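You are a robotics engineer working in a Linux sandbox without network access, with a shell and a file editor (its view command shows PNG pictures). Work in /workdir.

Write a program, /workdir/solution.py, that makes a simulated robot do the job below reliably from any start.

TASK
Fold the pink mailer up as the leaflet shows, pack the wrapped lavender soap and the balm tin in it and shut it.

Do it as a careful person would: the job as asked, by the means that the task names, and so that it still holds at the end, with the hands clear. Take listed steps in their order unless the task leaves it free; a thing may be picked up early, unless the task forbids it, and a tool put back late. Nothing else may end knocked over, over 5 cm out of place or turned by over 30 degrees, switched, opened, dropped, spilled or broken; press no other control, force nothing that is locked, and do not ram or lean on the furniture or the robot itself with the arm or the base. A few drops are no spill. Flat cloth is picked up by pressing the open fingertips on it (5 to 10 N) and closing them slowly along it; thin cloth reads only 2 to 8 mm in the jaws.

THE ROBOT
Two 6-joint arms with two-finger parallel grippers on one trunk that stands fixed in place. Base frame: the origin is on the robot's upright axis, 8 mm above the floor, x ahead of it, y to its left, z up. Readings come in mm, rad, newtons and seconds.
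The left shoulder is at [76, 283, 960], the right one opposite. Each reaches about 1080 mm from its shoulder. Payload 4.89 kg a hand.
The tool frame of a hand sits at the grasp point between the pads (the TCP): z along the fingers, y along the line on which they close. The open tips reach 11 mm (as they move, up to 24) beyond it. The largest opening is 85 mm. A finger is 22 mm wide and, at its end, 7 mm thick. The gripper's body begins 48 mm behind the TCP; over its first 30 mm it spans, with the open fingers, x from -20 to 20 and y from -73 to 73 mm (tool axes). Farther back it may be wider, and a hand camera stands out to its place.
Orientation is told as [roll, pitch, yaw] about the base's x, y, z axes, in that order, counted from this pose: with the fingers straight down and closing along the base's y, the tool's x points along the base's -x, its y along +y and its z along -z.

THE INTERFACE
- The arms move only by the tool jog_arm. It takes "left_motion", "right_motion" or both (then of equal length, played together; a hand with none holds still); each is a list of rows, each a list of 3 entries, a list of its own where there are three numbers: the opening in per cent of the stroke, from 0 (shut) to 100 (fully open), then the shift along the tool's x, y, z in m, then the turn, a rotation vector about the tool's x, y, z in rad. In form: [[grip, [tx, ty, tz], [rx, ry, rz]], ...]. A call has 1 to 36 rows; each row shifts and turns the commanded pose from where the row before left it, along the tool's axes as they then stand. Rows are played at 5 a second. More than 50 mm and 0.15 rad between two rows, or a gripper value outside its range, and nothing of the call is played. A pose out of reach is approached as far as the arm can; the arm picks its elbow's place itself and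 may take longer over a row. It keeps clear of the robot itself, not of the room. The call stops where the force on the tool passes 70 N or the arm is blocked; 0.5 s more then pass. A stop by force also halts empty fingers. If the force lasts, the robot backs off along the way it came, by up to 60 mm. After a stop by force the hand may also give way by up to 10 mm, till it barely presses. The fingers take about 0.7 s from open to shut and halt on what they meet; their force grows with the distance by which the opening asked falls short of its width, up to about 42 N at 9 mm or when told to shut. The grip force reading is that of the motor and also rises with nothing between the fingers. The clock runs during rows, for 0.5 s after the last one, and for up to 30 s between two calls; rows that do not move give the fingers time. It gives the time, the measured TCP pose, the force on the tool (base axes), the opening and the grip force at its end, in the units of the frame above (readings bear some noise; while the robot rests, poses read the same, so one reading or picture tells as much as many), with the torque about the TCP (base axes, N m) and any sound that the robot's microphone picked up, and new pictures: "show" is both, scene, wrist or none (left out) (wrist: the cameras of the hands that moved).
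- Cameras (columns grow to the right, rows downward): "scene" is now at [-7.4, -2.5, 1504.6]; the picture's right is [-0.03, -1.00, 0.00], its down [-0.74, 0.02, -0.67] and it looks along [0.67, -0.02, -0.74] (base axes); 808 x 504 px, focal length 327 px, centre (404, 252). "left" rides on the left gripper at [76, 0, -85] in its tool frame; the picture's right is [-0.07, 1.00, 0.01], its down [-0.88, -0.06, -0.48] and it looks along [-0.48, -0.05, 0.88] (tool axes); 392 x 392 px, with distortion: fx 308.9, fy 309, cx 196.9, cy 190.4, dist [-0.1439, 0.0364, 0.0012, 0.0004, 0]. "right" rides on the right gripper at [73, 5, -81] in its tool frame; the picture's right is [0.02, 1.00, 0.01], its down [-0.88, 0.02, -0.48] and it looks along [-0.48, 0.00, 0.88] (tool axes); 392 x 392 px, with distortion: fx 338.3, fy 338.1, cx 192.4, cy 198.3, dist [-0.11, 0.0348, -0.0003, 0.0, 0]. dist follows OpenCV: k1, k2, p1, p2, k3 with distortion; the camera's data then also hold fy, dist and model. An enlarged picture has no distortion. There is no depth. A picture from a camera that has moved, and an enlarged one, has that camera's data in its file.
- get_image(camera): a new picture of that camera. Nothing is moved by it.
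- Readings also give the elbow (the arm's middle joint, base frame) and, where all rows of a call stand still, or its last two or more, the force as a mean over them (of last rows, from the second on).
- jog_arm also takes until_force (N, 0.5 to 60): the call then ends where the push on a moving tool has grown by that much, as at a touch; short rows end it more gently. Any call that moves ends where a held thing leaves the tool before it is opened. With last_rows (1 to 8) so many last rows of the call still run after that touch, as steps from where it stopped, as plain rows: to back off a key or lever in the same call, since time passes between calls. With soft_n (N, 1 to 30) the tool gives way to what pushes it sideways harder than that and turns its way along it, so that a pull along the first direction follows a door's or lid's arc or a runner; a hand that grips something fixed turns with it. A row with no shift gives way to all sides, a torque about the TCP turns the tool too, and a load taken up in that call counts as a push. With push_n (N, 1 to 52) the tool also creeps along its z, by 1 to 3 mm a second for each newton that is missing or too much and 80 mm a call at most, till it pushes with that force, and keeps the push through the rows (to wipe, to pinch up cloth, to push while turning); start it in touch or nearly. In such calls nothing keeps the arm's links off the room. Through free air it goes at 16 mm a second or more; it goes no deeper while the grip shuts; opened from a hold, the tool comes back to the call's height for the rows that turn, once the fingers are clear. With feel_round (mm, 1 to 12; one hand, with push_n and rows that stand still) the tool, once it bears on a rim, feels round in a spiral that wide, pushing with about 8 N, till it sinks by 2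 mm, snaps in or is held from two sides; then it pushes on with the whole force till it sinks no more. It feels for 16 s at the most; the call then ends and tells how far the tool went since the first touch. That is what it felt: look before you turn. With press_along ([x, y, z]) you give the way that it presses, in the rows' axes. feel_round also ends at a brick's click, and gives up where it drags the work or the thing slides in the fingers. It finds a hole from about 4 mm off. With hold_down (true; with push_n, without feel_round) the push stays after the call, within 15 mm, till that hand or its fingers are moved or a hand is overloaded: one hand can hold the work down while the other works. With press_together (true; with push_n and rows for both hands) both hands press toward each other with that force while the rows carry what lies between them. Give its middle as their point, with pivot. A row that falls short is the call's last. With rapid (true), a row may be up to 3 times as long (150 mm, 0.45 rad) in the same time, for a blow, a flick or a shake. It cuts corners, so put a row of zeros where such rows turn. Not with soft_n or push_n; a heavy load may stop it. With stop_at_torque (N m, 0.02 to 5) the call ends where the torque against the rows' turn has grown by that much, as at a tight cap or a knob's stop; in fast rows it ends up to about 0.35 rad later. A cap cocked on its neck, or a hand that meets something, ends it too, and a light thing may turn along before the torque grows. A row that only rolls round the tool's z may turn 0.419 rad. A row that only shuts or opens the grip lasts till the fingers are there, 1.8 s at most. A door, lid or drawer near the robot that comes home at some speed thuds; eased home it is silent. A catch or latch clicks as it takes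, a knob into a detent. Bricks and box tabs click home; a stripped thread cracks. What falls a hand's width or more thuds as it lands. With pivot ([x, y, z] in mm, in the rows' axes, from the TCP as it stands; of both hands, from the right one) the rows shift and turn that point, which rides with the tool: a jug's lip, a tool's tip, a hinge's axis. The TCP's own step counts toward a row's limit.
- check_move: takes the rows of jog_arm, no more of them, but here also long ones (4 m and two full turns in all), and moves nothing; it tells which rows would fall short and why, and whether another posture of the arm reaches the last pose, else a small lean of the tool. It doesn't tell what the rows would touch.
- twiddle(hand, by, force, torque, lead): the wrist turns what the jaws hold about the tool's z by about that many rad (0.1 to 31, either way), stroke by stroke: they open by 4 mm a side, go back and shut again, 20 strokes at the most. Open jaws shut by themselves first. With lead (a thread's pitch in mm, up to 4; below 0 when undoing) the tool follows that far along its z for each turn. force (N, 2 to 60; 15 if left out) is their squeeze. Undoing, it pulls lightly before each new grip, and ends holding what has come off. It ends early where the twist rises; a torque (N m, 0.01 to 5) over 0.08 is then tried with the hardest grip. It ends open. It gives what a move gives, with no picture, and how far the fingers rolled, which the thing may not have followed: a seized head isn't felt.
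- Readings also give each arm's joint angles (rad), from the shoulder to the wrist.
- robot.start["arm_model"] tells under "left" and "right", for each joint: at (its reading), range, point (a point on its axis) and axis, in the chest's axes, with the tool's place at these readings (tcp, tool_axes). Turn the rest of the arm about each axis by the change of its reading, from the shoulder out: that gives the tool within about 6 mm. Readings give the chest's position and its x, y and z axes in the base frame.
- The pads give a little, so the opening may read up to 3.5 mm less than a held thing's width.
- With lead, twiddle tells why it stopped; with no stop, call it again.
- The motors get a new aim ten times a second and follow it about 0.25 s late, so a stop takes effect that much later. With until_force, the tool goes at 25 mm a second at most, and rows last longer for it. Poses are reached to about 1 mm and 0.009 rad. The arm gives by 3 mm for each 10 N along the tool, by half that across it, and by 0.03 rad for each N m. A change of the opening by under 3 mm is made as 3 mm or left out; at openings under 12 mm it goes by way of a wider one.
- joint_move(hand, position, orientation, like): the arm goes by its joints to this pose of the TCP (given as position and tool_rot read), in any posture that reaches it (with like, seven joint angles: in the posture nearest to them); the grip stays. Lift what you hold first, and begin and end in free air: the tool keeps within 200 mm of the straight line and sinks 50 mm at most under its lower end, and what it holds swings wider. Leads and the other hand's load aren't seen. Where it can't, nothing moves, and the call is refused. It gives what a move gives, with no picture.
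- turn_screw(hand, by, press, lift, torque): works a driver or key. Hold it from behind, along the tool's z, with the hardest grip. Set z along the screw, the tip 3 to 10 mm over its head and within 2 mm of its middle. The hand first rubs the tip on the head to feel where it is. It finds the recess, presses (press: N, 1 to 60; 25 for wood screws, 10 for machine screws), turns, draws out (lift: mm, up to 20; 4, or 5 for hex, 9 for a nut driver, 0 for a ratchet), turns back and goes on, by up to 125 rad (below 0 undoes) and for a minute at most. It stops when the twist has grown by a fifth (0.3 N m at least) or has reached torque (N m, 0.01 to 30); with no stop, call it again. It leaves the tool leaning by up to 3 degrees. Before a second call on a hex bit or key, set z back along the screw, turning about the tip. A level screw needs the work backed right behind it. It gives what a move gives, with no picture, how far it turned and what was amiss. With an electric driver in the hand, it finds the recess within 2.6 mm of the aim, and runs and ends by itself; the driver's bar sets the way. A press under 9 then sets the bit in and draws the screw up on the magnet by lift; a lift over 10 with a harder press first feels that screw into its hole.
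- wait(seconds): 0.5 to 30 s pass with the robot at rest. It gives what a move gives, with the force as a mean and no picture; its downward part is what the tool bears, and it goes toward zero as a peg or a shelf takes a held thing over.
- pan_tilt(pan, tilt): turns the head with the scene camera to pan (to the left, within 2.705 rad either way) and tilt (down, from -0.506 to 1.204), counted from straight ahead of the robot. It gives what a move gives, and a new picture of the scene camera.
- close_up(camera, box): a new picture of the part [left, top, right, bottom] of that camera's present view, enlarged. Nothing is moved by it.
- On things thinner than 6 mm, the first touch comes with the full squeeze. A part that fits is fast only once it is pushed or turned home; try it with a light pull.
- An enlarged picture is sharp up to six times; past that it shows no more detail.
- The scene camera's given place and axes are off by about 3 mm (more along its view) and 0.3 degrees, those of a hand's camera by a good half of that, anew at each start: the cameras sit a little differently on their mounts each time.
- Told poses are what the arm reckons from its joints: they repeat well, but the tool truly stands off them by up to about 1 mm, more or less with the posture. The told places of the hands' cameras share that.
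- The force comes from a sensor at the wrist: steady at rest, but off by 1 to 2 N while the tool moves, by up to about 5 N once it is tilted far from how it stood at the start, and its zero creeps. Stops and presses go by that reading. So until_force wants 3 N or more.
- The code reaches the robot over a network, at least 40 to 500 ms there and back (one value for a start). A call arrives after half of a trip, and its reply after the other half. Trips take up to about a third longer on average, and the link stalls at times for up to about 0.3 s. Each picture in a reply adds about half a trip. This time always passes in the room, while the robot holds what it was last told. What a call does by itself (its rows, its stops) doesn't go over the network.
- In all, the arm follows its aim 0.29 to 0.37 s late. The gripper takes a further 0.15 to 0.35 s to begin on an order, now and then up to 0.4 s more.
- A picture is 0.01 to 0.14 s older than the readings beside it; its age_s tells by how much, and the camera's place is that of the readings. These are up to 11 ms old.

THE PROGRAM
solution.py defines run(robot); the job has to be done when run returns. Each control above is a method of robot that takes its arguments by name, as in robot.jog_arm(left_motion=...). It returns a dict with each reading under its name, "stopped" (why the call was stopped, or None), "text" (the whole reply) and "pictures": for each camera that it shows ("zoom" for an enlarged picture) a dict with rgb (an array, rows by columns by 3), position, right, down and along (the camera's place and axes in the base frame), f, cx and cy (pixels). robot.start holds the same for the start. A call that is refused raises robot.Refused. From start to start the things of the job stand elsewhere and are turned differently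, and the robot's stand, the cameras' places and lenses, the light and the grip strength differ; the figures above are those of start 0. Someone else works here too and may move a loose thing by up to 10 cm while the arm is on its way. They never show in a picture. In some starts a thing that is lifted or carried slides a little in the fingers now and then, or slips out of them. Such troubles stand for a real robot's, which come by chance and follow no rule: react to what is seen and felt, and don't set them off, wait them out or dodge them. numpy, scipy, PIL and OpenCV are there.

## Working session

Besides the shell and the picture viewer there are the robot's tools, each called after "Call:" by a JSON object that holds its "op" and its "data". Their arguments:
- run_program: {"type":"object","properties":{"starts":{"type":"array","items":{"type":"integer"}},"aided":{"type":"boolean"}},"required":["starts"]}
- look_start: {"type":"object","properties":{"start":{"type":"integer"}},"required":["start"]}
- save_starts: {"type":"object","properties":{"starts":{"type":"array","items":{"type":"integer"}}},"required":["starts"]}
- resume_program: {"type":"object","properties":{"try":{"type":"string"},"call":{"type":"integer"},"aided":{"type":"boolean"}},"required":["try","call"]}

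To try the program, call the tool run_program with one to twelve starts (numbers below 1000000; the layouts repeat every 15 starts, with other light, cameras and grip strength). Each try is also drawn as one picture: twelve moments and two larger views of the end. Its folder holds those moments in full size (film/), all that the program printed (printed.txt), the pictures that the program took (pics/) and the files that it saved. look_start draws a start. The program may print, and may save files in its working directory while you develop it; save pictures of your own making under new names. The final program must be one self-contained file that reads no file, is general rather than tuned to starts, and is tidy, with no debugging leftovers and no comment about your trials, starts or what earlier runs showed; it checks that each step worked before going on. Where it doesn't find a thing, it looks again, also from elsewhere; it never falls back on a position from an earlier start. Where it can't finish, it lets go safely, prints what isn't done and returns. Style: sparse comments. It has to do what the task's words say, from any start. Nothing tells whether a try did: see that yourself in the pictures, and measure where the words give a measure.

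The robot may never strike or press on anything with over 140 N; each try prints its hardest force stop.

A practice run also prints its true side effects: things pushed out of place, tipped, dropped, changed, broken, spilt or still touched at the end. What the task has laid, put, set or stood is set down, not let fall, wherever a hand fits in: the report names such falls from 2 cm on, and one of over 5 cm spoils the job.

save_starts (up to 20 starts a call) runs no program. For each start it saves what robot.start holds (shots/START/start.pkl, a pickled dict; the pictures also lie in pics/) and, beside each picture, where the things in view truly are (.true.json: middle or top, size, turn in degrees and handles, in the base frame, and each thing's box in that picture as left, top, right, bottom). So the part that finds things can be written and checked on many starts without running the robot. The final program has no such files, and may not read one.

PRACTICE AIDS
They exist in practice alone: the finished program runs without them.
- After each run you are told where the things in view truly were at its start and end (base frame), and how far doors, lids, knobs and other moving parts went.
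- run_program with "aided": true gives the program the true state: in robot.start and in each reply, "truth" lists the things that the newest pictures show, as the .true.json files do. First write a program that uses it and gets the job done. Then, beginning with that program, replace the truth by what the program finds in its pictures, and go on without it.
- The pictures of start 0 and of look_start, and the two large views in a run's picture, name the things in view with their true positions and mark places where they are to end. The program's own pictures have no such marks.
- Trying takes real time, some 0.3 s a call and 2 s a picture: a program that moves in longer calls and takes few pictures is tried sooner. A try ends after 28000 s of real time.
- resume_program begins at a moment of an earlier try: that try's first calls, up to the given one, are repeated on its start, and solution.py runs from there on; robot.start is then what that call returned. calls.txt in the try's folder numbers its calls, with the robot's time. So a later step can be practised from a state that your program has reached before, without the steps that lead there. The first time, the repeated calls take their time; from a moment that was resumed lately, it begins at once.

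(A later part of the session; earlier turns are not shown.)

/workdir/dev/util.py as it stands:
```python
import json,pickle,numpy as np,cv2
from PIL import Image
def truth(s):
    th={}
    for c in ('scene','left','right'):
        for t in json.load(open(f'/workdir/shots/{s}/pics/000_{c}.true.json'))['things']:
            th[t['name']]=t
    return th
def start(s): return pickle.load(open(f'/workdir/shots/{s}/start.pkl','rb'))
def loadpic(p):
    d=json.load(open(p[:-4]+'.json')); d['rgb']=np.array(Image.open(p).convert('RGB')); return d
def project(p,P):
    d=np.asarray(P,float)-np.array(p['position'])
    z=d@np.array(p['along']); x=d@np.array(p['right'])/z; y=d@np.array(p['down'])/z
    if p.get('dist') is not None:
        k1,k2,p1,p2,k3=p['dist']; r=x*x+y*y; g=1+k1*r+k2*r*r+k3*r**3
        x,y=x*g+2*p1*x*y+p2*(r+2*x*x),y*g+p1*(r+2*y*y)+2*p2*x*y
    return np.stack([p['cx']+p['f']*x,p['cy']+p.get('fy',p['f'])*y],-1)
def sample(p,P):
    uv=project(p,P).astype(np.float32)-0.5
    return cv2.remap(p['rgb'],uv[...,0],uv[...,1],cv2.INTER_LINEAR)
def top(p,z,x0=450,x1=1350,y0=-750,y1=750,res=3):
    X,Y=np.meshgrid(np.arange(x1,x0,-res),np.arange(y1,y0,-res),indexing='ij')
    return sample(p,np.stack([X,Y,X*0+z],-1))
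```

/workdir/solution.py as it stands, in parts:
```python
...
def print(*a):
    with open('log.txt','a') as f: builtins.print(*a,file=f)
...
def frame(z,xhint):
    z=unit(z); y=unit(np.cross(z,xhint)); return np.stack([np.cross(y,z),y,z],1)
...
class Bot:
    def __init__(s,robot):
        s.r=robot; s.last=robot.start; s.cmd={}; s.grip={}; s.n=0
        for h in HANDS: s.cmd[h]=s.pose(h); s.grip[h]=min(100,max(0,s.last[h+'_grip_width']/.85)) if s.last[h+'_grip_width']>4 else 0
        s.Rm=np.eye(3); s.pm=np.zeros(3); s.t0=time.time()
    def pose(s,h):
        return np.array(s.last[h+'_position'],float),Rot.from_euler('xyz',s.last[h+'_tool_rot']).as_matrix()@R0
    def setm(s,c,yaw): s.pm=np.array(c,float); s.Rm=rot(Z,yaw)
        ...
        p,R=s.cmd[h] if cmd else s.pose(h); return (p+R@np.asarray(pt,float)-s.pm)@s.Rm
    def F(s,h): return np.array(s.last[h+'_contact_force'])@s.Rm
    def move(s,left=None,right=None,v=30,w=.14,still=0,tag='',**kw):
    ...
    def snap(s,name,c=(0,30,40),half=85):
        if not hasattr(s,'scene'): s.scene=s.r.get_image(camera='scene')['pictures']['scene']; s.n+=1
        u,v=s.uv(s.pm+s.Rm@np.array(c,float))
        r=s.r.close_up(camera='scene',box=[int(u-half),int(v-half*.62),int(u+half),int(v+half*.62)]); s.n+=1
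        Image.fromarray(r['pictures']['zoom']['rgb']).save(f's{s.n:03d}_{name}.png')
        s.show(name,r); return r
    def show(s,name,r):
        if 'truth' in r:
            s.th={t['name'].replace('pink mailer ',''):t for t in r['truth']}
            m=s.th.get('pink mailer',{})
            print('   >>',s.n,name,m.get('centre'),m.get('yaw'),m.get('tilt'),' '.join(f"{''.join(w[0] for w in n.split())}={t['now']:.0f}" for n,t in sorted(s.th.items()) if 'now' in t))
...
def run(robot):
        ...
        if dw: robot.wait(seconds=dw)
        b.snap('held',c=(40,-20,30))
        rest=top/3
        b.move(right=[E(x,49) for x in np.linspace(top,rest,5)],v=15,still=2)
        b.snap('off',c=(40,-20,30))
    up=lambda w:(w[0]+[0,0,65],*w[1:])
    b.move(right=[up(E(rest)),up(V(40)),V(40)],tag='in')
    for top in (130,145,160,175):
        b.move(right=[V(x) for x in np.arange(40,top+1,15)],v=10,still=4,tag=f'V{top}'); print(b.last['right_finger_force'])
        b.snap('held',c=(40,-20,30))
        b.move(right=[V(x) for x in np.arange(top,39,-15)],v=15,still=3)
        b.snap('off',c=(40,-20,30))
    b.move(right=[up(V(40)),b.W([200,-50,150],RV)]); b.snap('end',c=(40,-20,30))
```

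View /tmp/s.png

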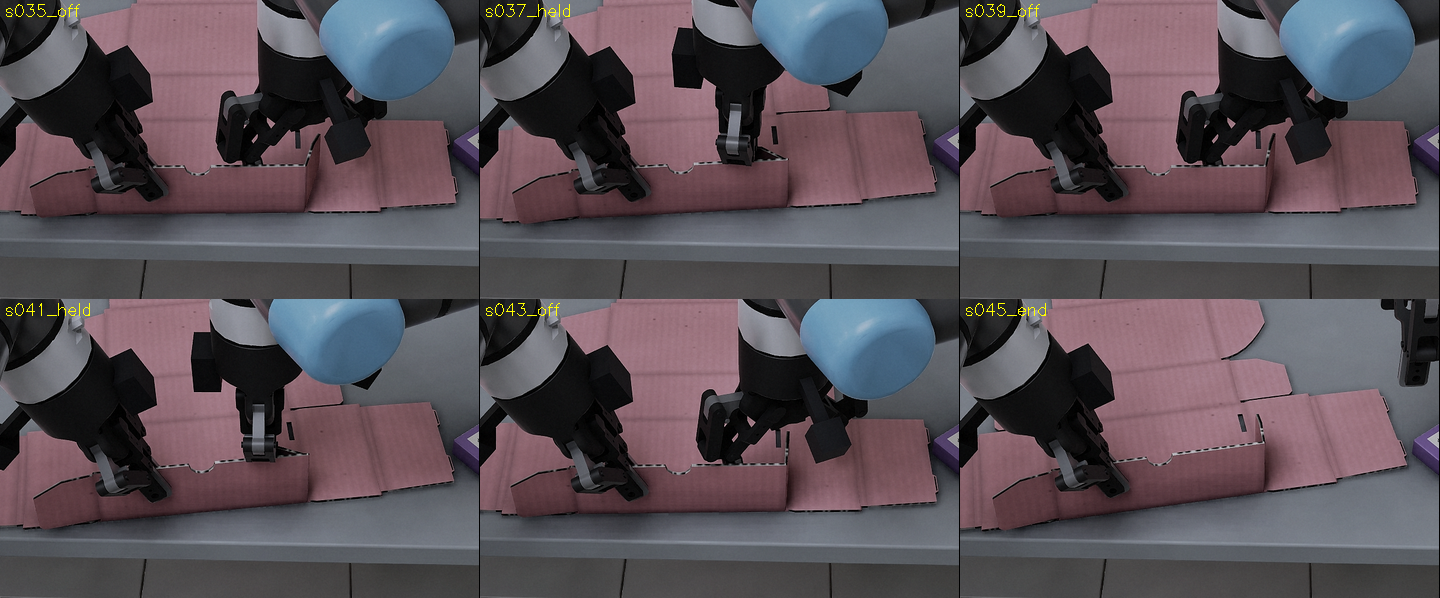

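```bash
cd /workdir
cat > /tmp/c.py <<'E'
import sys; sys.path.insert(0,'/workdir/dev')
from util import *
out=[]
for n,ax,off in (('g0_0',1,11),('g0_100',1,11),('g1_0',0,0)):
    p,(P,R),w=pickle.load(open(f'/workdir/runs/005_start13/{n}.pkl','rb'))
    res=0.4
    U,V=np.meshgrid(np.arange(-90,90,res),np.arange(-150,40,res))
    Q=P+U[...,None]*R[:,ax]+V[...,None]*R[:,2]+off*R[:,0]
    im=cv2.convertScaleAbs(sample(p,Q),alpha=1.7)
    for u in range(-80,90,20):
        for v in range(-140,40,20):
            cv2.circle(im,(int((u+90)/res),int((v+150)/res)),3 if (u==0 and v%100==0) else 1,(255,255,0),-1)
    out.append(im)
Image.fromarray(np.hstack(out)).save('/tmp/s.png')
E
python3 /tmp/c.py
```

```text
(no output)
```

View /tmp/s.png

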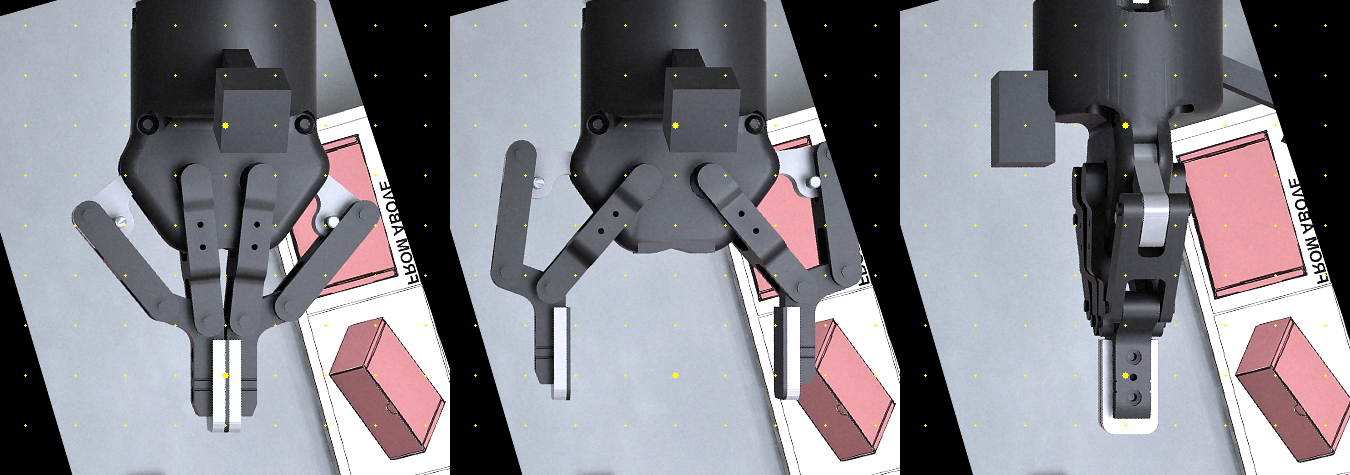

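```bash
cd /workdir; mkdir -p src
cat > src/10_core.py <<'E'
"""Folds the pink mailer, packs the soap and the balm tin in it and shuts it."""
from collections import namedtuple

import cv2
import numpy as np
from scipy import ndimage, optimize
from scipy.spatial.transform import Rotation

X, Y, Z = np.eye(3)
LEFT, RIGHT = -1, 1
NAME = {LEFT: "left", RIGHT: "right"}
STROKE = 85.0
TIP = np.array([0.0, 0.0, 24.0])
# Corners of the shut fingertips, from the middle of their end.
TIP_CORNERS = np.array([[a * x, b * y, z] for x, y, z in ((11, 7, 0), (7.5, 13, -8))
                        for a in (-1, 1) for b in (-1, 1)])

Pose = namedtuple("Pose", "p R grip step", defaults=(None, None))


class Failed(Exception):
    pass


def unit(v):
    v = np.asarray(v, float)
    return v / np.linalg.norm(v, axis=-1, keepdims=True)


def rot(axis, degrees):
    return Rotation.from_rotvec(unit(axis) * np.radians(degrees)).as_matrix()


def heading(degrees):
    return np.array([np.cos(np.radians(degrees)), np.sin(np.radians(degrees)), 0.0])


def bearing(v):
    return np.degrees(np.arctan2(v[1], v[0]))


def wrap(degrees, period=360.0):
    return (degrees + period / 2) % period - period / 2


def turn_between(a, b):
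    return Rotation.from_matrix(a.T @ b).as_rotvec()


def tool(camera, lean=0.0, toward=0.0):
    """Fingers down, the hand camera facing one bearing, the wrist leaning toward another."""
    return rot(heading(toward + 90), lean) @ rot(Z, camera) @ np.diag([1.0, -1.0, -1.0])


def tips(opening):
    """The point midway between the fingers' ends, in the tool frame."""
    return Z * (np.sqrt(57.5 ** 2 - (opening / 2 - 5.7) ** 2) - 33.2)


def blend(a, b, t):
    return Pose(a.p + (b.p - a.p) * t, a.R @ Rotation.from_rotvec(turn_between(a.R, b.R) * t).as_matrix(),
                a.grip + (b.grip - a.grip) * t)


def gap(a, b):
    return np.linalg.norm(a.p - b.p) + 100 * np.linalg.norm(turn_between(a.R, b.R))


def raised(pose, height):
    return pose._replace(p=pose.p + Z * height)


class Frame:
    """A level frame on the table. Poses are written for the right side and mirrored for the left."""

    def __init__(self, origin, yaw):
        self.origin, self.yaw, self.R = np.array(origin, float), float(yaw), rot(Z, yaw)

    def world(self, p):
        return self.origin + np.asarray(p, float) @ self.R.T

    def local(self, p):
        return (np.asarray(p, float) - self.origin) @ self.R

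    def pose(self, side, point, R, grip=0.0, at=None, step=None):
        p = np.asarray(point, float) - R @ (tips(grip) if at is None else np.asarray(at, float))
        mirror = np.diag([side, 1.0, 1.0])
        return Pose(self.world(mirror @ p), self.R @ mirror @ R @ np.diag([1.0, side, 1.0]), grip, step)


class Arms:
    """Plays paths of absolute poses as jog rows and keeps track of the commanded poses."""

    def __init__(self, robot):
        self.robot = robot
        self.state = dict(robot.start)
        self.aim = {side: self.measured(side) for side in NAME}
        self.heard = ""

    def call(self, control, **arguments):
        reply = getattr(self.robot, control)(**arguments)
        self.state.update(reply)
        self.heard += reply["text"]
        return reply

    def read(self, side, what):
        return np.array(self.state[f"{NAME[side]}_{what}"], float)

    def measured(self, side):
        R = Rotation.from_euler("xyz", self.read(side, "tool_rot")).as_matrix() @ np.diag([-1.0, 1.0, -1.0])
        return Pose(self.read(side, "position"), R, min(STROKE, float(self.read(side, "grip_width"))))

    def move(self, paths, step=40.0, rest=0, **options):
        """Moves the hands together along their paths and returns why they were stopped, if they were."""
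        tracks = self.tracks(paths, step, rest)
        while any(tracks.values()):
            chunk = {side: [self.aim[side]] + track[:36] for side, track in tracks.items()}
            reply = self.call("jog_arm", **{f"{NAME[side]}_motion": self.rows(poses)
                                            for side, poses in chunk.items()}, **options)
            stopped, played = reply["stopped"], 36
            for side, poses in chunk.items():
                self.aim[side] = poses[-1]
                if stopped:
                    row, self.aim[side] = self.reached(side, poses)
                    played = min(played, row)
                elif f"{NAME[side]} hand out of reach" in reply["text"]:
                    self.aim[side] = self.measured(side)._replace(grip=poses[-1].grip)
            if stopped and "left the tool" not in stopped:
                return stopped
            tracks = {side: track[played:] for side, track in tracks.items()}
        return None

    def tracks(self, paths, step, rest):
        paths = {side: [path] if isinstance(path, Pose) else list(path) for side, path in paths.items()}
        tracks = {side: [self.aim[side]] for side in paths}
        for i in range(max(map(len, paths.values()))):
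            legs = {side: (tracks[side][-1], path[min(i, len(path) - 1)]) for side, path in paths.items()}
            count = int(np.ceil(max(max(1, np.linalg.norm(b.p - a.p) / (b.step or step),
                                        np.linalg.norm(turn_between(a.R, b.R)) / 0.145) for a, b in legs.values())))
            for side, (a, b) in legs.items():
                b = b if b.grip is not None else b._replace(grip=a.grip)
                tracks[side] += [blend(a, b, (k + 1) / count) for k in range(count)]
        return {side: track[1:] + track[-1:] * rest for side, track in tracks.items()}

    @staticmethod
    def rows(poses):
        return [[float(np.clip(b.grip / STROKE * 100, 0, 100)), (a.R.T @ (b.p - a.p) / 1000).tolist(),
                 turn_between(a.R, b.R).tolist()] for a, b in zip(poses, poses[1:])]

    def reached(self, side, poses):
        here = self.measured(side)
        nearest = int(np.argmin([gap(pose, here) for pose in poses]))
        options = [(i, blend(poses[i], poses[i + 1], t)) for i in (nearest - 1, nearest)
                   if 0 <= i < len(poses) - 1 for t in np.linspace(0, 1, 81)]
        return min(options, key=lambda option: gap(option[1], here))

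    def grip(self, side, opening):
        self.move({side: self.aim[side]._replace(grip=opening)}, rest=2)
        return float(self.read(side, "grip_width"))

    def shift(self, side, by, **options):
        return self.move({side: self.aim[side]._replace(p=self.aim[side].p + by)}, **options)
E
cat > src/40_fold.py <<'E'


def pushing(frame, side, point, normal, R, step=None):
    """The shut fingertips against the outside of a panel, at a point of its middle plane."""
    reach = CARD / 2 + np.max(TIP_CORNERS @ R.T @ normal)
    return frame.pose(side, point - normal * reach, R, step=step)


def swung(hinge, axis, along, angle, radius):
    """A point of a panel that lay flat and is folded up by an angle, and its inward normal."""
    turn = rot(axis, angle)
    return np.asarray(hinge, float) + turn @ along * radius, turn @ np.cross(axis, along)


def sweep(start, end, step=10.0):
    return np.linspace(start, end, int(np.ceil(abs(end - start) / step)) + 1)


class Folder:
    def aside(self, side):
        return self.box.pose(side, [250, -110, 215], tool(-60, 15, -30), self.arms.aim[side].grip, at=TIP)

    def withdraw(self, *sides):
        self.arms.move({side: self.aside(side) for side in sides})

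    def hold_flat(self, side, point, R):
        """Holds the card down with both open fingertips."""
        on = self.box.pose(side, [*point, CARD + 11 * abs(R[2, 0])], R, STROKE)
        self.arms.move({side: [raised(on, 110), raised(on, 12), raised(on, -14)._replace(step=5)]})

    def let_up(self, side, height=110):
        aim = self.arms.aim[side]
        self.arms.move({side: [raised(aim, 22)._replace(step=8), raised(aim, height)]})

    def front_hold(self, frame, side, grip, lean=0.0):
        return frame.pose(side, [38, -HALF_DEPTH - lean, 37], tool(0, 25, 0), grip, at=TIP)

    def pinch_front(self, side):
        """Takes the front wall between the fingers and brings the mailer to its working place."""
        over = self.front_hold(self.box, side, 45, 3)
        self.arms.move({side: [raised(over, 60), over._replace(step=15)]})
        self.arms.move({side: self.front_hold(self.box, side, 0)}, rest=4)
        if not 1 < self.arms.read(side, "grip_width") < 6:
            raise Failed("the front wall is not in the fingers")
        self.box = self.place
        self.arms.move({side: self.front_hold(self.box, side, 0)}, step=8)

    def bear_down(self, side):
        self.arms.move({side: raised(self.front_hold(self.box, side, 0), -5)}, step=6)

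    def release(self, side):
        self.arms.move({side: self.front_hold(self.box, side, 0)})
        self.arms.grip(side, 40)
        self.arms.shift(side, Z * 65)

    def press_crease(self, side, path, top):
        """Folds a wall over, presses it down and does so again: twice folded card springs back less."""
        for _ in range(2):
            self.arms.move({side: [path(a) for a in sweep(110, top)]}, step=12)
            self.arms.shift(side, self.box.R @ [0, 0, -34], step=3, until_force=40)
            self.note("pressed")
            self.arms.move({side: [path(a) for a in sweep(top, 85, 15)]})

    def fold_front(self):
        def path(angle, radius=None):
            radius = radius or np.interp(angle, [0, 50, 130], [53, 47, 52])
            R = tool(0, np.interp(angle, [50, 135], [55, 18]), np.interp(angle, [50, 135], [-90, -60]))
            return pushing(self.box, RIGHT, *swung([45, -HALF_DEPTH, CARD / 2], -X, -Y, angle, radius), R)

        self.hold_flat(LEFT, [70, 28], tool(-90))
        under = path(-20, 57)
        outside = under._replace(p=under.p - self.box.R @ Y * 40)
        self.arms.move({RIGHT: [raised(outside, 90), outside, under._replace(step=15)]})
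        self.arms.move({RIGHT: [path(a) for a in sweep(-10, 110)]}, step=12)
        self.press_crease(RIGHT, path, 135)
        self.arms.move({RIGHT: [path(60), path(60, 110)]})
        self.let_up(LEFT)

    def raise_back(self):
        self.pinch_front(LEFT)
        held = self.arms.aim[LEFT]
        R = tool(180, 52, 0)
        outside = self.box.pose(RIGHT, [165, 182, 14], R)
        self.arms.move({LEFT: raised(held, 105)._replace(step=15), RIGHT: raised(outside, 90)})
        self.arms.move({RIGHT: [outside, self.box.pose(RIGHT, [127, 182, 14], R, step=10)]}, step=25)
        self.note("under")
        self.arms.move({LEFT: held}, step=15)
        self.arms.grip(LEFT, 40)
        self.arms.shift(LEFT, Z * 65)
        self.hold_flat(LEFT, [45, 15], tool(-90))
        self.note("held")
        self.arms.move({RIGHT: [self.back_path(a) for a in sweep(15, 75)]}, step=15)
        self.note("raised")
        self.arms.move({RIGHT: [self.back_path(a) for a in sweep(75, 25)]}, step=25)
        self.let_up(LEFT)

    def back_path(self, angle):
        x = np.interp(angle, [60, 105, 130], [127, 105, 45])
        radius = np.interp(angle, [105, 130], [128, 53])
        R = tool(np.interp(angle, [105, 130], [180, 215]), np.interp(angle, [100, 130], [52, 25]),
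                 np.interp(angle, [70, 105, 130], [0, 8, 30]))
        return pushing(self.box, RIGHT, *swung([x, HALF_DEPTH, CARD / 2], X, Y, angle, radius), R)

    def fold_back(self):
        self.hold_flat(LEFT, [185, 0], tool(0, 20, 0))
        self.arms.move({RIGHT: [self.back_path(a) for a in sweep(25, 110)]}, step=20)
        self.note("over")
        self.press_crease(RIGHT, self.back_path, 135)
        back = self.back_path(65)
        self.arms.move({RIGHT: [back, back._replace(p=back.p + self.box.R @ [70, 0, 30])]})
        self.let_up(LEFT)

    def fold_ears(self, side):
        def front(angle):
            R = tool(np.interp(angle, [0, 160], [-90, -20]), 14, np.interp(angle, [0, 160], [-70, 50]))
            return pushing(self.box, side, *swung([EAR_X, -HALF_DEPTH, 22], Z, X, angle, 41), R)

        def back(angle):
            azimuth = np.interp(angle, [20, 130], [8, -55])
            R = tool(azimuth, np.interp(angle, [40, 130], [42, 25]), azimuth)
            return pushing(self.box, side, *swung([EAR_X, HALF_DEPTH + 2, 20], -Z, X, angle, 42), R)

        self.pinch_front(-side)
        self.bear_down(-side)
        self.arms.move({side: [raised(front(-30), 80), front(-30)._replace(step=25)]})
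        self.crease_flap(side, front, -30, 158, 70)
        self.arms.move({side: [raised(front(70), 70)]})
        start = back(-35)
        beside = start._replace(p=start.p + self.box.R @ X * 55)
        self.arms.move({side: [self.box.pose(side, [185, 0, 80], tool(0, 35, 0)), raised(beside, 15), start._replace(step=20)]})
        self.crease_flap(side, back, -35, 160, 65)
        self.arms.shift(side, self.box.R @ [50, -20, 70])

    def crease_flap(self, side, path, start, top, end):
        angles = [*sweep(start, top), top, *sweep(top, 85, 20), *sweep(85, top, 15), top]
        self.arms.move({side: [path(a) for a in angles]}, rest=1)
        self.note("flap")
        self.arms.move({side: [path(a) for a in sweep(top, end, 20)]})

    def roll_side(self, side, far_edge):
        def lift(angle):
            R = tool(-90, np.interp(angle, [45, 88], [52, 25]), np.interp(angle, [45, 88], [-90, -40]))
            y = np.interp(angle, [60, 88], [-43, -15])
            return pushing(self.box, side, *swung([WALL_X, y, CARD / 2], -Y, X, angle, 112), R)

        def over(angle):
            R = tool(-90, np.interp(angle, [0, 80], [25, 10]), np.interp(angle, [0, 80], [-40, -90]))
            return pushing(self.box, side, *swung([WALL_X - 3, -12, HEIGHT + 3], -Y, Z, angle, 48), R)

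        def astride(inner, outer, z):
            return self.box.pose(side, [(inner + outer) / 2, -10, z], tool(-90, 10, -90), outer - inner, step=5)

        held = self.front_hold(self.box, -side, 0)
        pivot = self.box.world([-side * far_edge, 0, 0])
        tilt = rot(self.box.R @ Y, -side * np.degrees(42 / (far_edge + 205)))
        outside = self.box.pose(side, [205, -80, 14], tool(-90, 52, -90))
        self.arms.move({side: raised(outside, 70), -side: Pose(pivot + tilt @ (held.p - pivot), tilt @ held.R, 0)})
        self.arms.move({side: [outside, self.box.pose(side, [205, -43, 14], tool(-90, 52, -90), step=10)]}, step=25)
        self.note("under")
        self.bear_down(-side)
        self.arms.move({side: [lift(a) for a in sweep(15, 88)]}, step=15)
        self.note("up")
        self.arms.move({side: [over(a) for a in sweep(10, 95)]}, step=12)
        self.note("over")
        self.arms.move({side: astride(46, 116, 62)}, rest=3)
        self.note("open")
        self.arms.heard = ""
        for inner, outer, z in ((50, 112, 46), (58, 98, 35), (72, 96, 28), (84, 96, 26)):
            self.arms.move({side: astride(inner, outer, z)}, rest=2)
            self.note("in")
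        width = self.arms.grip(side, 0)
        self.note("squeezed")
        self.arms.grip(side, 35)
        self.arms.shift(side, Z * 70)
        return width
E
cat > src/20_model.py <<'E'


# The mailer in its own frame: x to its right, y toward the lid, z up from the table (mm).
CARD = 3.0
HALF_DEPTH = 56.5
HEIGHT = 63.0
WALL_X = 93.4
EAR_X = 90.0
WING_X = 82.2
LID = 109.3
TUCK = 56.0
E
cat > src/60_job.py <<'E'


class Job(Folder):
    def __init__(self, robot):
        self.arms = Arms(robot)

    def note(self, what):
        pass

    def lay_out(self):
        self.look()
        self.place = Frame([607 + 95, 90, self.box.origin[2]], -90)
        for _ in range(3):
            if np.linalg.norm(self.box.origin - self.place.origin) < 4 and abs(wrap(self.box.yaw - self.place.yaw)) < 2:
                break
            on = self.box.pose(LEFT, [0, 45, CARD], tool(-90), STROKE)
            self.arms.move({LEFT: [raised(on, 12), raised(on, -5)._replace(step=4)]})
            self.arms.move({LEFT: raised(self.place.pose(LEFT, [0, 45, CARD], tool(-90), STROKE), -5)}, step=15)
            self.let_up(LEFT, 50)
            self.look()

    def front(self):
        self.fold_front()
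        self.withdraw(RIGHT)
        self.look()

    def back(self):
        self.raise_back()
        self.fold_back()
        self.withdraw(LEFT, RIGHT)
        self.look()

    def ears(self, side):
        self.fold_ears(side)
        self.withdraw(side)
        self.note("ears")
        if side == LEFT:
            self.release(RIGHT)
            self.withdraw(RIGHT)
            self.look()

    def wall(self, side):
        if side == LEFT:
            self.pinch_front(RIGHT)
        self.roll_side(side, 226 if side == RIGHT else 95)
        self.release(-side)
        self.withdraw(LEFT, RIGHT)
        self.look()

    def steps(self):
        return [("lay", self.lay_out), ("front", self.front), ("back", self.back),
                ("earsL", lambda: self.ears(LEFT)), ("earsR", lambda: self.ears(RIGHT)),
                ("wallR", lambda: self.wall(RIGHT)), ("wallL", lambda: self.wall(LEFT))]
E
cat > dev/harness.py <<'E'

# ---------------- dev harness
import builtins, pickle, base64, time as _time, traceback, re
from PIL import Image
def log(*a):
    with open('log.txt','a') as f: builtins.print(*a,file=f)
def fmt(v): return '('+','.join(f'{x:.0f}' for x in v)+')'
class Proxy:
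    def __init__(s,r,n): s._r=r; s.n=n; s.start=r.start; s.Refused=r.Refused
    def __getattr__(s,name):
        def f(**kw):
            r=getattr(s._r,name)(**kw); s.n+=1
            if name in('jog_arm','wait','joint_move'):
                ex=[l for l in r['text'].split('\n') if not l.startswith(('left_','right_','time','chest','head','left joints allow','right joints allow'))]
                ex=' | '.join(ex).replace('the force on the tool changed by as much as was asked','touch').replace("; the commanded pose now lies on the row's line, as far along as the tool got",'').replace(', approached as far as the arm can','')
                if ex and not re.fullmatch(r'stopped in row \d+ \(\w+ hand\): (touch|the held thing left the tool)',ex): log(f'  #{s.n}',ex[:260])
            return r
        return f
class Dev(Job):
    def snap(self,what,half=78):
        a=self.arms
        if not hasattr(self,'_scene'): self._scene={k:v for k,v in a.robot.get_image(camera='scene')['pictures']['scene'].items() if k!='rgb'}
        p=self._scene; d=self.box.world([0,30,60])-p['position']; u=p['cx']+p['f']*(d@p['right'])/(d@p['along']); v=p['cy']+p['f']*(d@p['down'])/(d@p['along'])
        r=a.robot.close_up(camera='scene',box=[int(u-half),int(v-half*.62),int(u+half),int(v+half*.62)])
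        Image.fromarray(r['pictures']['zoom']['rgb']).save(f's{a.robot.n:03d}_{what}.png')
        th={t['name'].replace('pink mailer ',''):t for t in r.get('truth',[])}
        return th
    def describe(self,th):
        m=th.get('pink mailer')
        return (f"m{fmt(self.box.local(m['centre'])-[0,0,1.5])} y{wrap(m['yaw']-self.box.yaw):.0f} t{m['tilt']} " if m else '')+' '.join(f"{''.join(w[0] for w in n.split())}={t['now']:.0f}" for n,t in sorted(th.items()) if abs(t.get('now',0))>2.5)
    def hands(self):
        out=[]
        for s in NAME:
            m=self.arms.measured(s); t=self.box.local(m.p+m.R@tips(m.grip))
            if t[2]<200 or abs(t[0])<200: out.append(f"{NAME[s][0]}{fmt(t)}F{fmt(self.arms.read(s,'contact_force')@self.box.R)}g{m.grip:.1f}")
        return ' '.join(out)
    def note(self,what):
        log(f'  {self.arms.robot.n} {what}:',self.hands(),'|',self.describe(self.snap(what)) if CFG['notes'] else '')
    if CFG.get('truthlook'):
      def look(self,*a,**k):
        if not hasattr(self,'box'):
            m=[t for t in self.arms.robot.start['truth'] if t['name']=='pink mailer'][0]
            self.box=Frame(m['centre'][:2]+[m['foot_top_z'][0]],m['yaw']); return
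        th=self.snap('look'); log(f'  {self.arms.robot.n} look:',self.describe(th))
        m=th.get('pink mailer')
        if m: self.box=Frame(m['centre'][:2]+[self.box.origin[2]],m['yaw'])
def enc(o):
    if isinstance(o,Frame): return f'Frame({o.origin.tolist()},{o.yaw})'
    if isinstance(o,tuple) and hasattr(o,'_fields'): return f'{type(o).__name__}({",".join(map(enc,o))})'
    if isinstance(o,np.ndarray): return f'np.array({o.tolist()})'
    if isinstance(o,dict): return '{'+','.join(f'{enc(k)}:{enc(v)}' for k,v in o.items())+'}'
    if isinstance(o,list): return '['+','.join(map(enc,o))+']'
    if isinstance(o,tuple): return '('+''.join(enc(x)+',' for x in o)+')'
    return repr(o)
def run(robot):
    t0=_time.time()
    job=Dev(Proxy(robot,CFG['n']))
    if CFG['state']:
        st=eval(CFG['state']); job.arms.aim=st.pop('aim'); job.__dict__.update(st)
    steps=job.steps(); names=CFG['names'] or [n for n,_ in steps]
    def save(name):
        st={k:v for k,v in job.__dict__.items() if k not in('arms','eyes','_scene')}; st['aim']=job.arms.aim
        open(f'state_{name}.txt','w').write(f'{job.arms.robot.n}\n'+enc(st))
    try:
        for i in range(names.index(CFG['first']),names.index(CFG['last'])+1):
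            save(names[i]); log(f"== {names[i]} call {job.arms.robot.n} t={job.arms.state.get('time',0):.0f} real={_time.time()-t0:.0f}")
            steps[i][1]()
            job.arms.call('wait',seconds=0.5)
        save(names[i+1] if i+1<len(names) else 'end'); save('end')
    except Exception: log(traceback.format_exc()[-700:])
    log(f"== done t={job.arms.state.get('time',0):.0f} real={_time.time()-t0:.0f}")
E
cat > dev/build.py <<'E'
#!/usr/bin/env python3
import sys,glob,os,re
src=''.join(open(f).read() for f in sorted(glob.glob('/workdir/src/*.py')))
if sys.argv[1]=='final':
    src=re.sub(r'\n *self\.note\(.*\)','',src).replace('    def note(self, what):\n        pass\n\n','')
else:
    a=[x for x in sys.argv[2:] if not x.startswith('-')]
    cfg=dict(first=a[0],last=a[1],n=0,state=None,notes='-q' not in sys.argv,truthlook='-t' in sys.argv,names=None)
    if os.path.exists('/workdir/dev/names'): cfg['names']=open('/workdir/dev/names').read().split()
    if len(a)>2:
        d=sorted(glob.glob(f'/workdir/runs/{a[2]}*'))[-1]; f=f'{d}/state_{a[0]}.txt'
        n,st=open(f if os.path.exists(f) else f'{d}/state_end.txt').read().split('\n',1); cfg['n']=int(n); cfg['state']=st
        print('resume',os.path.basename(d),n)
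    src+='\nCFG='+repr(cfg)+'\n'+open('/workdir/dev/harness.py').read()
open('/workdir/solution.py','w').write(src)
compile(src,'solution.py','exec')
E
chmod +x dev/build.py
cat > dev/mock.py <<'E'
"""Kinematic stand-in: tracks IK along the rows, reports joint limits, reach, table and hand-hand clearance."""
import sys,pickle,numpy as np,os,inspect
from scipy.spatial.transform import Rotation as Rot
sys.path.insert(0,'/workdir/dev'); import util
R0=np.diag([-1.,1,-1])
def fk(m,q):
    R=np.eye(3); t=np.array([0,0,960.]); P=[];A=[]
    for i in range(7):
        a=np.array(m['axis'][i]); p=np.array(m['point'][i]); P.append(t+R@p); A.append(R@a)
        Q=Rot.from_rotvec(a*(q[i]-m['at'][i])).as_matrix(); t=t+R@(p-Q@p); R=R@Q
    return t+R@m['tcp'],R@np.array(m['tool_axes']).T,np.array(P),np.array(A)
def ik(m,q,p,R):
    q=q.copy(); rg=np.array(m['range'])
    for it in range(25):
        t,T,P,A=fk(m,q); e=np.r_[(p-t)/300,Rot.from_matrix(R@T.T).as_rotvec()]
        if np.abs(e).max()<2e-4: break
        J=np.vstack([np.cross(A,t-P).T/300,A.T]); q=np.clip(q+np.clip(np.linalg.solve(J.T@J+1e-4*np.eye(7),J.T@e),-.3,.3),rg[:,0],rg[:,1])
    return q,np.linalg.norm(e)*300,P
def spheres(p,R,g,P):
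    tz=np.sqrt(57.5**2-(g/2-5.7)**2)-33.2
    L=[(0,s*(g/2+4),tz-k,9) for s in(-1,1) for k in(9,28)]+[(0,s*(g/2+20),tz-52,13) for s in(-1,1)]+[(0,s*(50+g/9),-63-g/3.5,14) for s in(-1,1)]
    L+=[(0,0,-80,30),(0,0,-120,40),(0,0,-160,40),(0,0,-200,42),(0,0,-245,48),(0,0,-270,42),(-40,0,-102,22),(83,0,-98,21),(60,0,-140,12)]
    L=np.array(L,float); S=np.c_[p+L[:,:3]@R.T,L[:,3]]
    return np.vstack([S,np.r_[P[5],52],np.r_[P[4],52],np.r_[(P[4]+P[5])/2,45],np.r_[P[4]*.75+P[3]*.25,45]])
class Mock:
    class Refused(Exception): pass
    def __init__(s,n):
        s.start=util.start(n); s.start['truth']=list(util.truth(n).values()); s.tz=util.truth(n)['pink mailer']['foot_top_z'][0]
        s.q={h:np.array(s.start[h+'_joint angles']) for h in('left','right')}
        s.c={h:[np.array(s.start[h+'_position']),Rot.from_euler('xyz',s.start[h+'_tool_rot']).as_matrix()@R0,85.] for h in s.q}
        s.S={h:spheres(*s.c[h],fk(s.start['arm_model'][h],s.q[h])[2]) for h in s.q}; s.t=0; s.obst=[t for t in s.start['truth'] if len(t.get('size',[]))==3 and t['size'][2]>60]; s.seen=set()
    def reply(s):
        r=dict(stopped=None,text='',time=s.t,pictures={k:dict(s.start['pictures']['scene'],rgb=np.zeros((4,4,3),np.uint8)) for k in('scene','zoom')})
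        for h,(p,R,g) in s.c.items():
            r.update({h+'_position':p,h+'_tool_rot':Rot.from_matrix(R@R0).as_euler('xyz'),h+'_grip_width':max(g,2.7),h+'_contact_force':[0,0,0],h+'_joint angles':s.q[h],h+'_finger_force':0})
        return r
    def jog_arm(s,**kw):
        rows={h:kw[h+'_motion'] for h in s.q if h+'_motion' in kw}; w={}
        def warn(k,v,mx=True): w[k]=round(float(v if k not in w else max(w[k],v) if mx else min(w[k],v)),2)
        n=len(next(iter(rows.values()))); assert 1<=n<=36; s.t+=n*.2+.8
        for i in range(n):
            for h in rows:
                g,d,r=rows[h][i]; assert np.linalg.norm(d)<=.05 and np.linalg.norm(r)<=.15
                p,R,_=s.c[h]; s.c[h]=[p+R@d*1000,R@Rot.from_rotvec(r).as_matrix(),g*.85]
                q,e,P=ik(s.start['arm_model'][h],s.q[h],*s.c[h][:2])
                if e>1: warn(h+' SHORT',e)
                if q[3]<.25: warn(h+' elbow',q[3],0)
                if abs(q[6])>2.85: warn(h+' q7',abs(q[6]))
                if abs(np.sin(q[5]))<.35: warn(h+' sing',abs(np.sin(q[5])),0)
                if np.abs(q-s.q[h]).max()>.35: warn(h+' dq',np.abs(q-s.q[h]).max())
                s.q[h]=q; S=s.S[h]=spheres(*s.c[h],P)
                on=S[4:][S[4:,0]+S[4:,3]>getattr(s,'edge',600)]
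                if len(on) and (on[:,2]-on[:,3]).min()<s.tz+8: warn(h+' table',(on[:,2]-on[:,3]).min()-s.tz,0)
                for o in s.obst:
                    dd=np.hypot(np.maximum(0,np.linalg.norm(S[:,:2]-o['centre'][:2],axis=1)-o['size'][0]/2),np.maximum(0,S[:,2]-o['foot_top_z'][1]))-S[:,3]
                    if dd.min()<15: warn(h+' '+o['name'],dd.min(),0)
            a,b=s.S['left'],s.S['right']; D=np.linalg.norm(a[:,None,:3]-b[None,:,:3],axis=2)-a[:,3,None]-b[None,:,3]
            if D.min()<22: warn('hands%s'%(tuple(map(int,np.unravel_index(D.argmin(),D.shape))),),D.min(),0)
        if w:
            fr=[f'{f.function}:{f.lineno}' for f in inspect.stack()[3:7] if f.function not in('move','call','f','run','<lambda>')]
            if (fr[0],tuple(w)) not in s.seen: print(fr[:2],w)
            s.seen.add((fr[0],tuple(w)))
        r=s.reply()
        return r
    def __getattr__(s,n):
        if n in('wait','get_image','close_up','pan_tilt'): return lambda **k:s.reply()
        raise AttributeError(n)
if __name__=='__main__':
    os.makedirs('/tmp/mock',exist_ok=True); os.chdir('/tmp/mock'); os.system('rm -f *')
    g={}; exec(compile(open('/workdir/solution.py').read(),'/workdir/solution.py','exec'),g)
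    g['run'](Mock(int(sys.argv[1]))); os.system("grep -v '^  [0-9]' log.txt")
E
dev/build.py dev lay wallL -t && python3 dev/mock.py 13
```

```text
== lay call 0 t=0 real=0
== front call 14 t=18 real=0
== back call 30 t=49 real=0
== earsL call 61 t=116 real=0
== earsR call 84 t=162 real=1
== wallR call 102 t=201 real=1
== wallL call 130 t=234 real=1
== done t=273 real=1
['fold_front:246', 'front:371'] {'right table': -32.13}
['raise_back:258', 'back:376'] {'right shoe spray can': -35.27}
['raise_back:265', 'back:376'] {'right shoe spray can': -29.22}
['raise_back:267', 'back:376'] {'right shoe spray can': -8.99}
['fold_back:279', 'back:377'] {'right shoe spray can': -8.99}
['roll_side:336', 'wall:393'] {'hands(14, 7)': 20.28}
['roll_side:336', 'wall:393'] {'hands(6, 14)': 20.28}
```

```bash
cd /workdir && ls -la . src dev
```

```text
.:
total 64
drwxr-xr-x  8 agent agent  4096 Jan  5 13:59 .
drwxr-xr-x 22 root  root   4096 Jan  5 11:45 ..
drwxr-xr-x  2 agent agent  4096 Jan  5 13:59 dev
drwxr-xr-x  2 agent agent  4096 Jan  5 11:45 pics
drwxr-xr-x 11 agent agent  4096 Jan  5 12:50 runs
drwxr-xr-x 17 agent agent  4096 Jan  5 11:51 shots
-rw-r--r--  1 agent agent 21416 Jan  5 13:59 solution.py
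drwxr-xr-x  2 agent agent  4096 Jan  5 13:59 src
drwxr-xr-x  3 agent agent  4096 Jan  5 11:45 start0

dev:
total 52
drwxr-xr-x 2 agent agent 4096 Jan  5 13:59 .
drwxr-xr-x 8 agent agent 4096 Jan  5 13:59 ..
-rwxr-xr-x 1 agent agent  950 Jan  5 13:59 build.py
-rw-r--r-- 1 agent agent 1960 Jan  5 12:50 e1.py
-rw-r--r-- 1 agent agent 4419 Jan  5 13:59 harness.py
-rwxr-xr-x 1 agent agent  113 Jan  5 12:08 l
-rw-r--r-- 1 agent agent 4387 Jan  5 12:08 lib0.py
-rw-r--r-- 1 agent agent 4833 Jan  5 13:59 mock.py
-rw-r--r-- 1 agent agent  890 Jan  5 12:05 sheet.py
-rw-r--r-- 1 agent agent 1136 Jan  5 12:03 util.py

src:
total 36
drwxr-xr-x 2 agent agent 4096 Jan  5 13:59 .
drwxr-xr-x 8 agent agent 4096 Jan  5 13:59 ..
-rw-r--r-- 1 agent agent 6426 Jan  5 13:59 10_core.py
-rw-r--r-- 1 agent agent  201 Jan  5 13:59 20_model.py
-rw-r--r-- 1 agent agent 8564 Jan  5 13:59 40_fold.py
-rw-r--r-- 1 agent agent 1695 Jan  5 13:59 60_job.py
```

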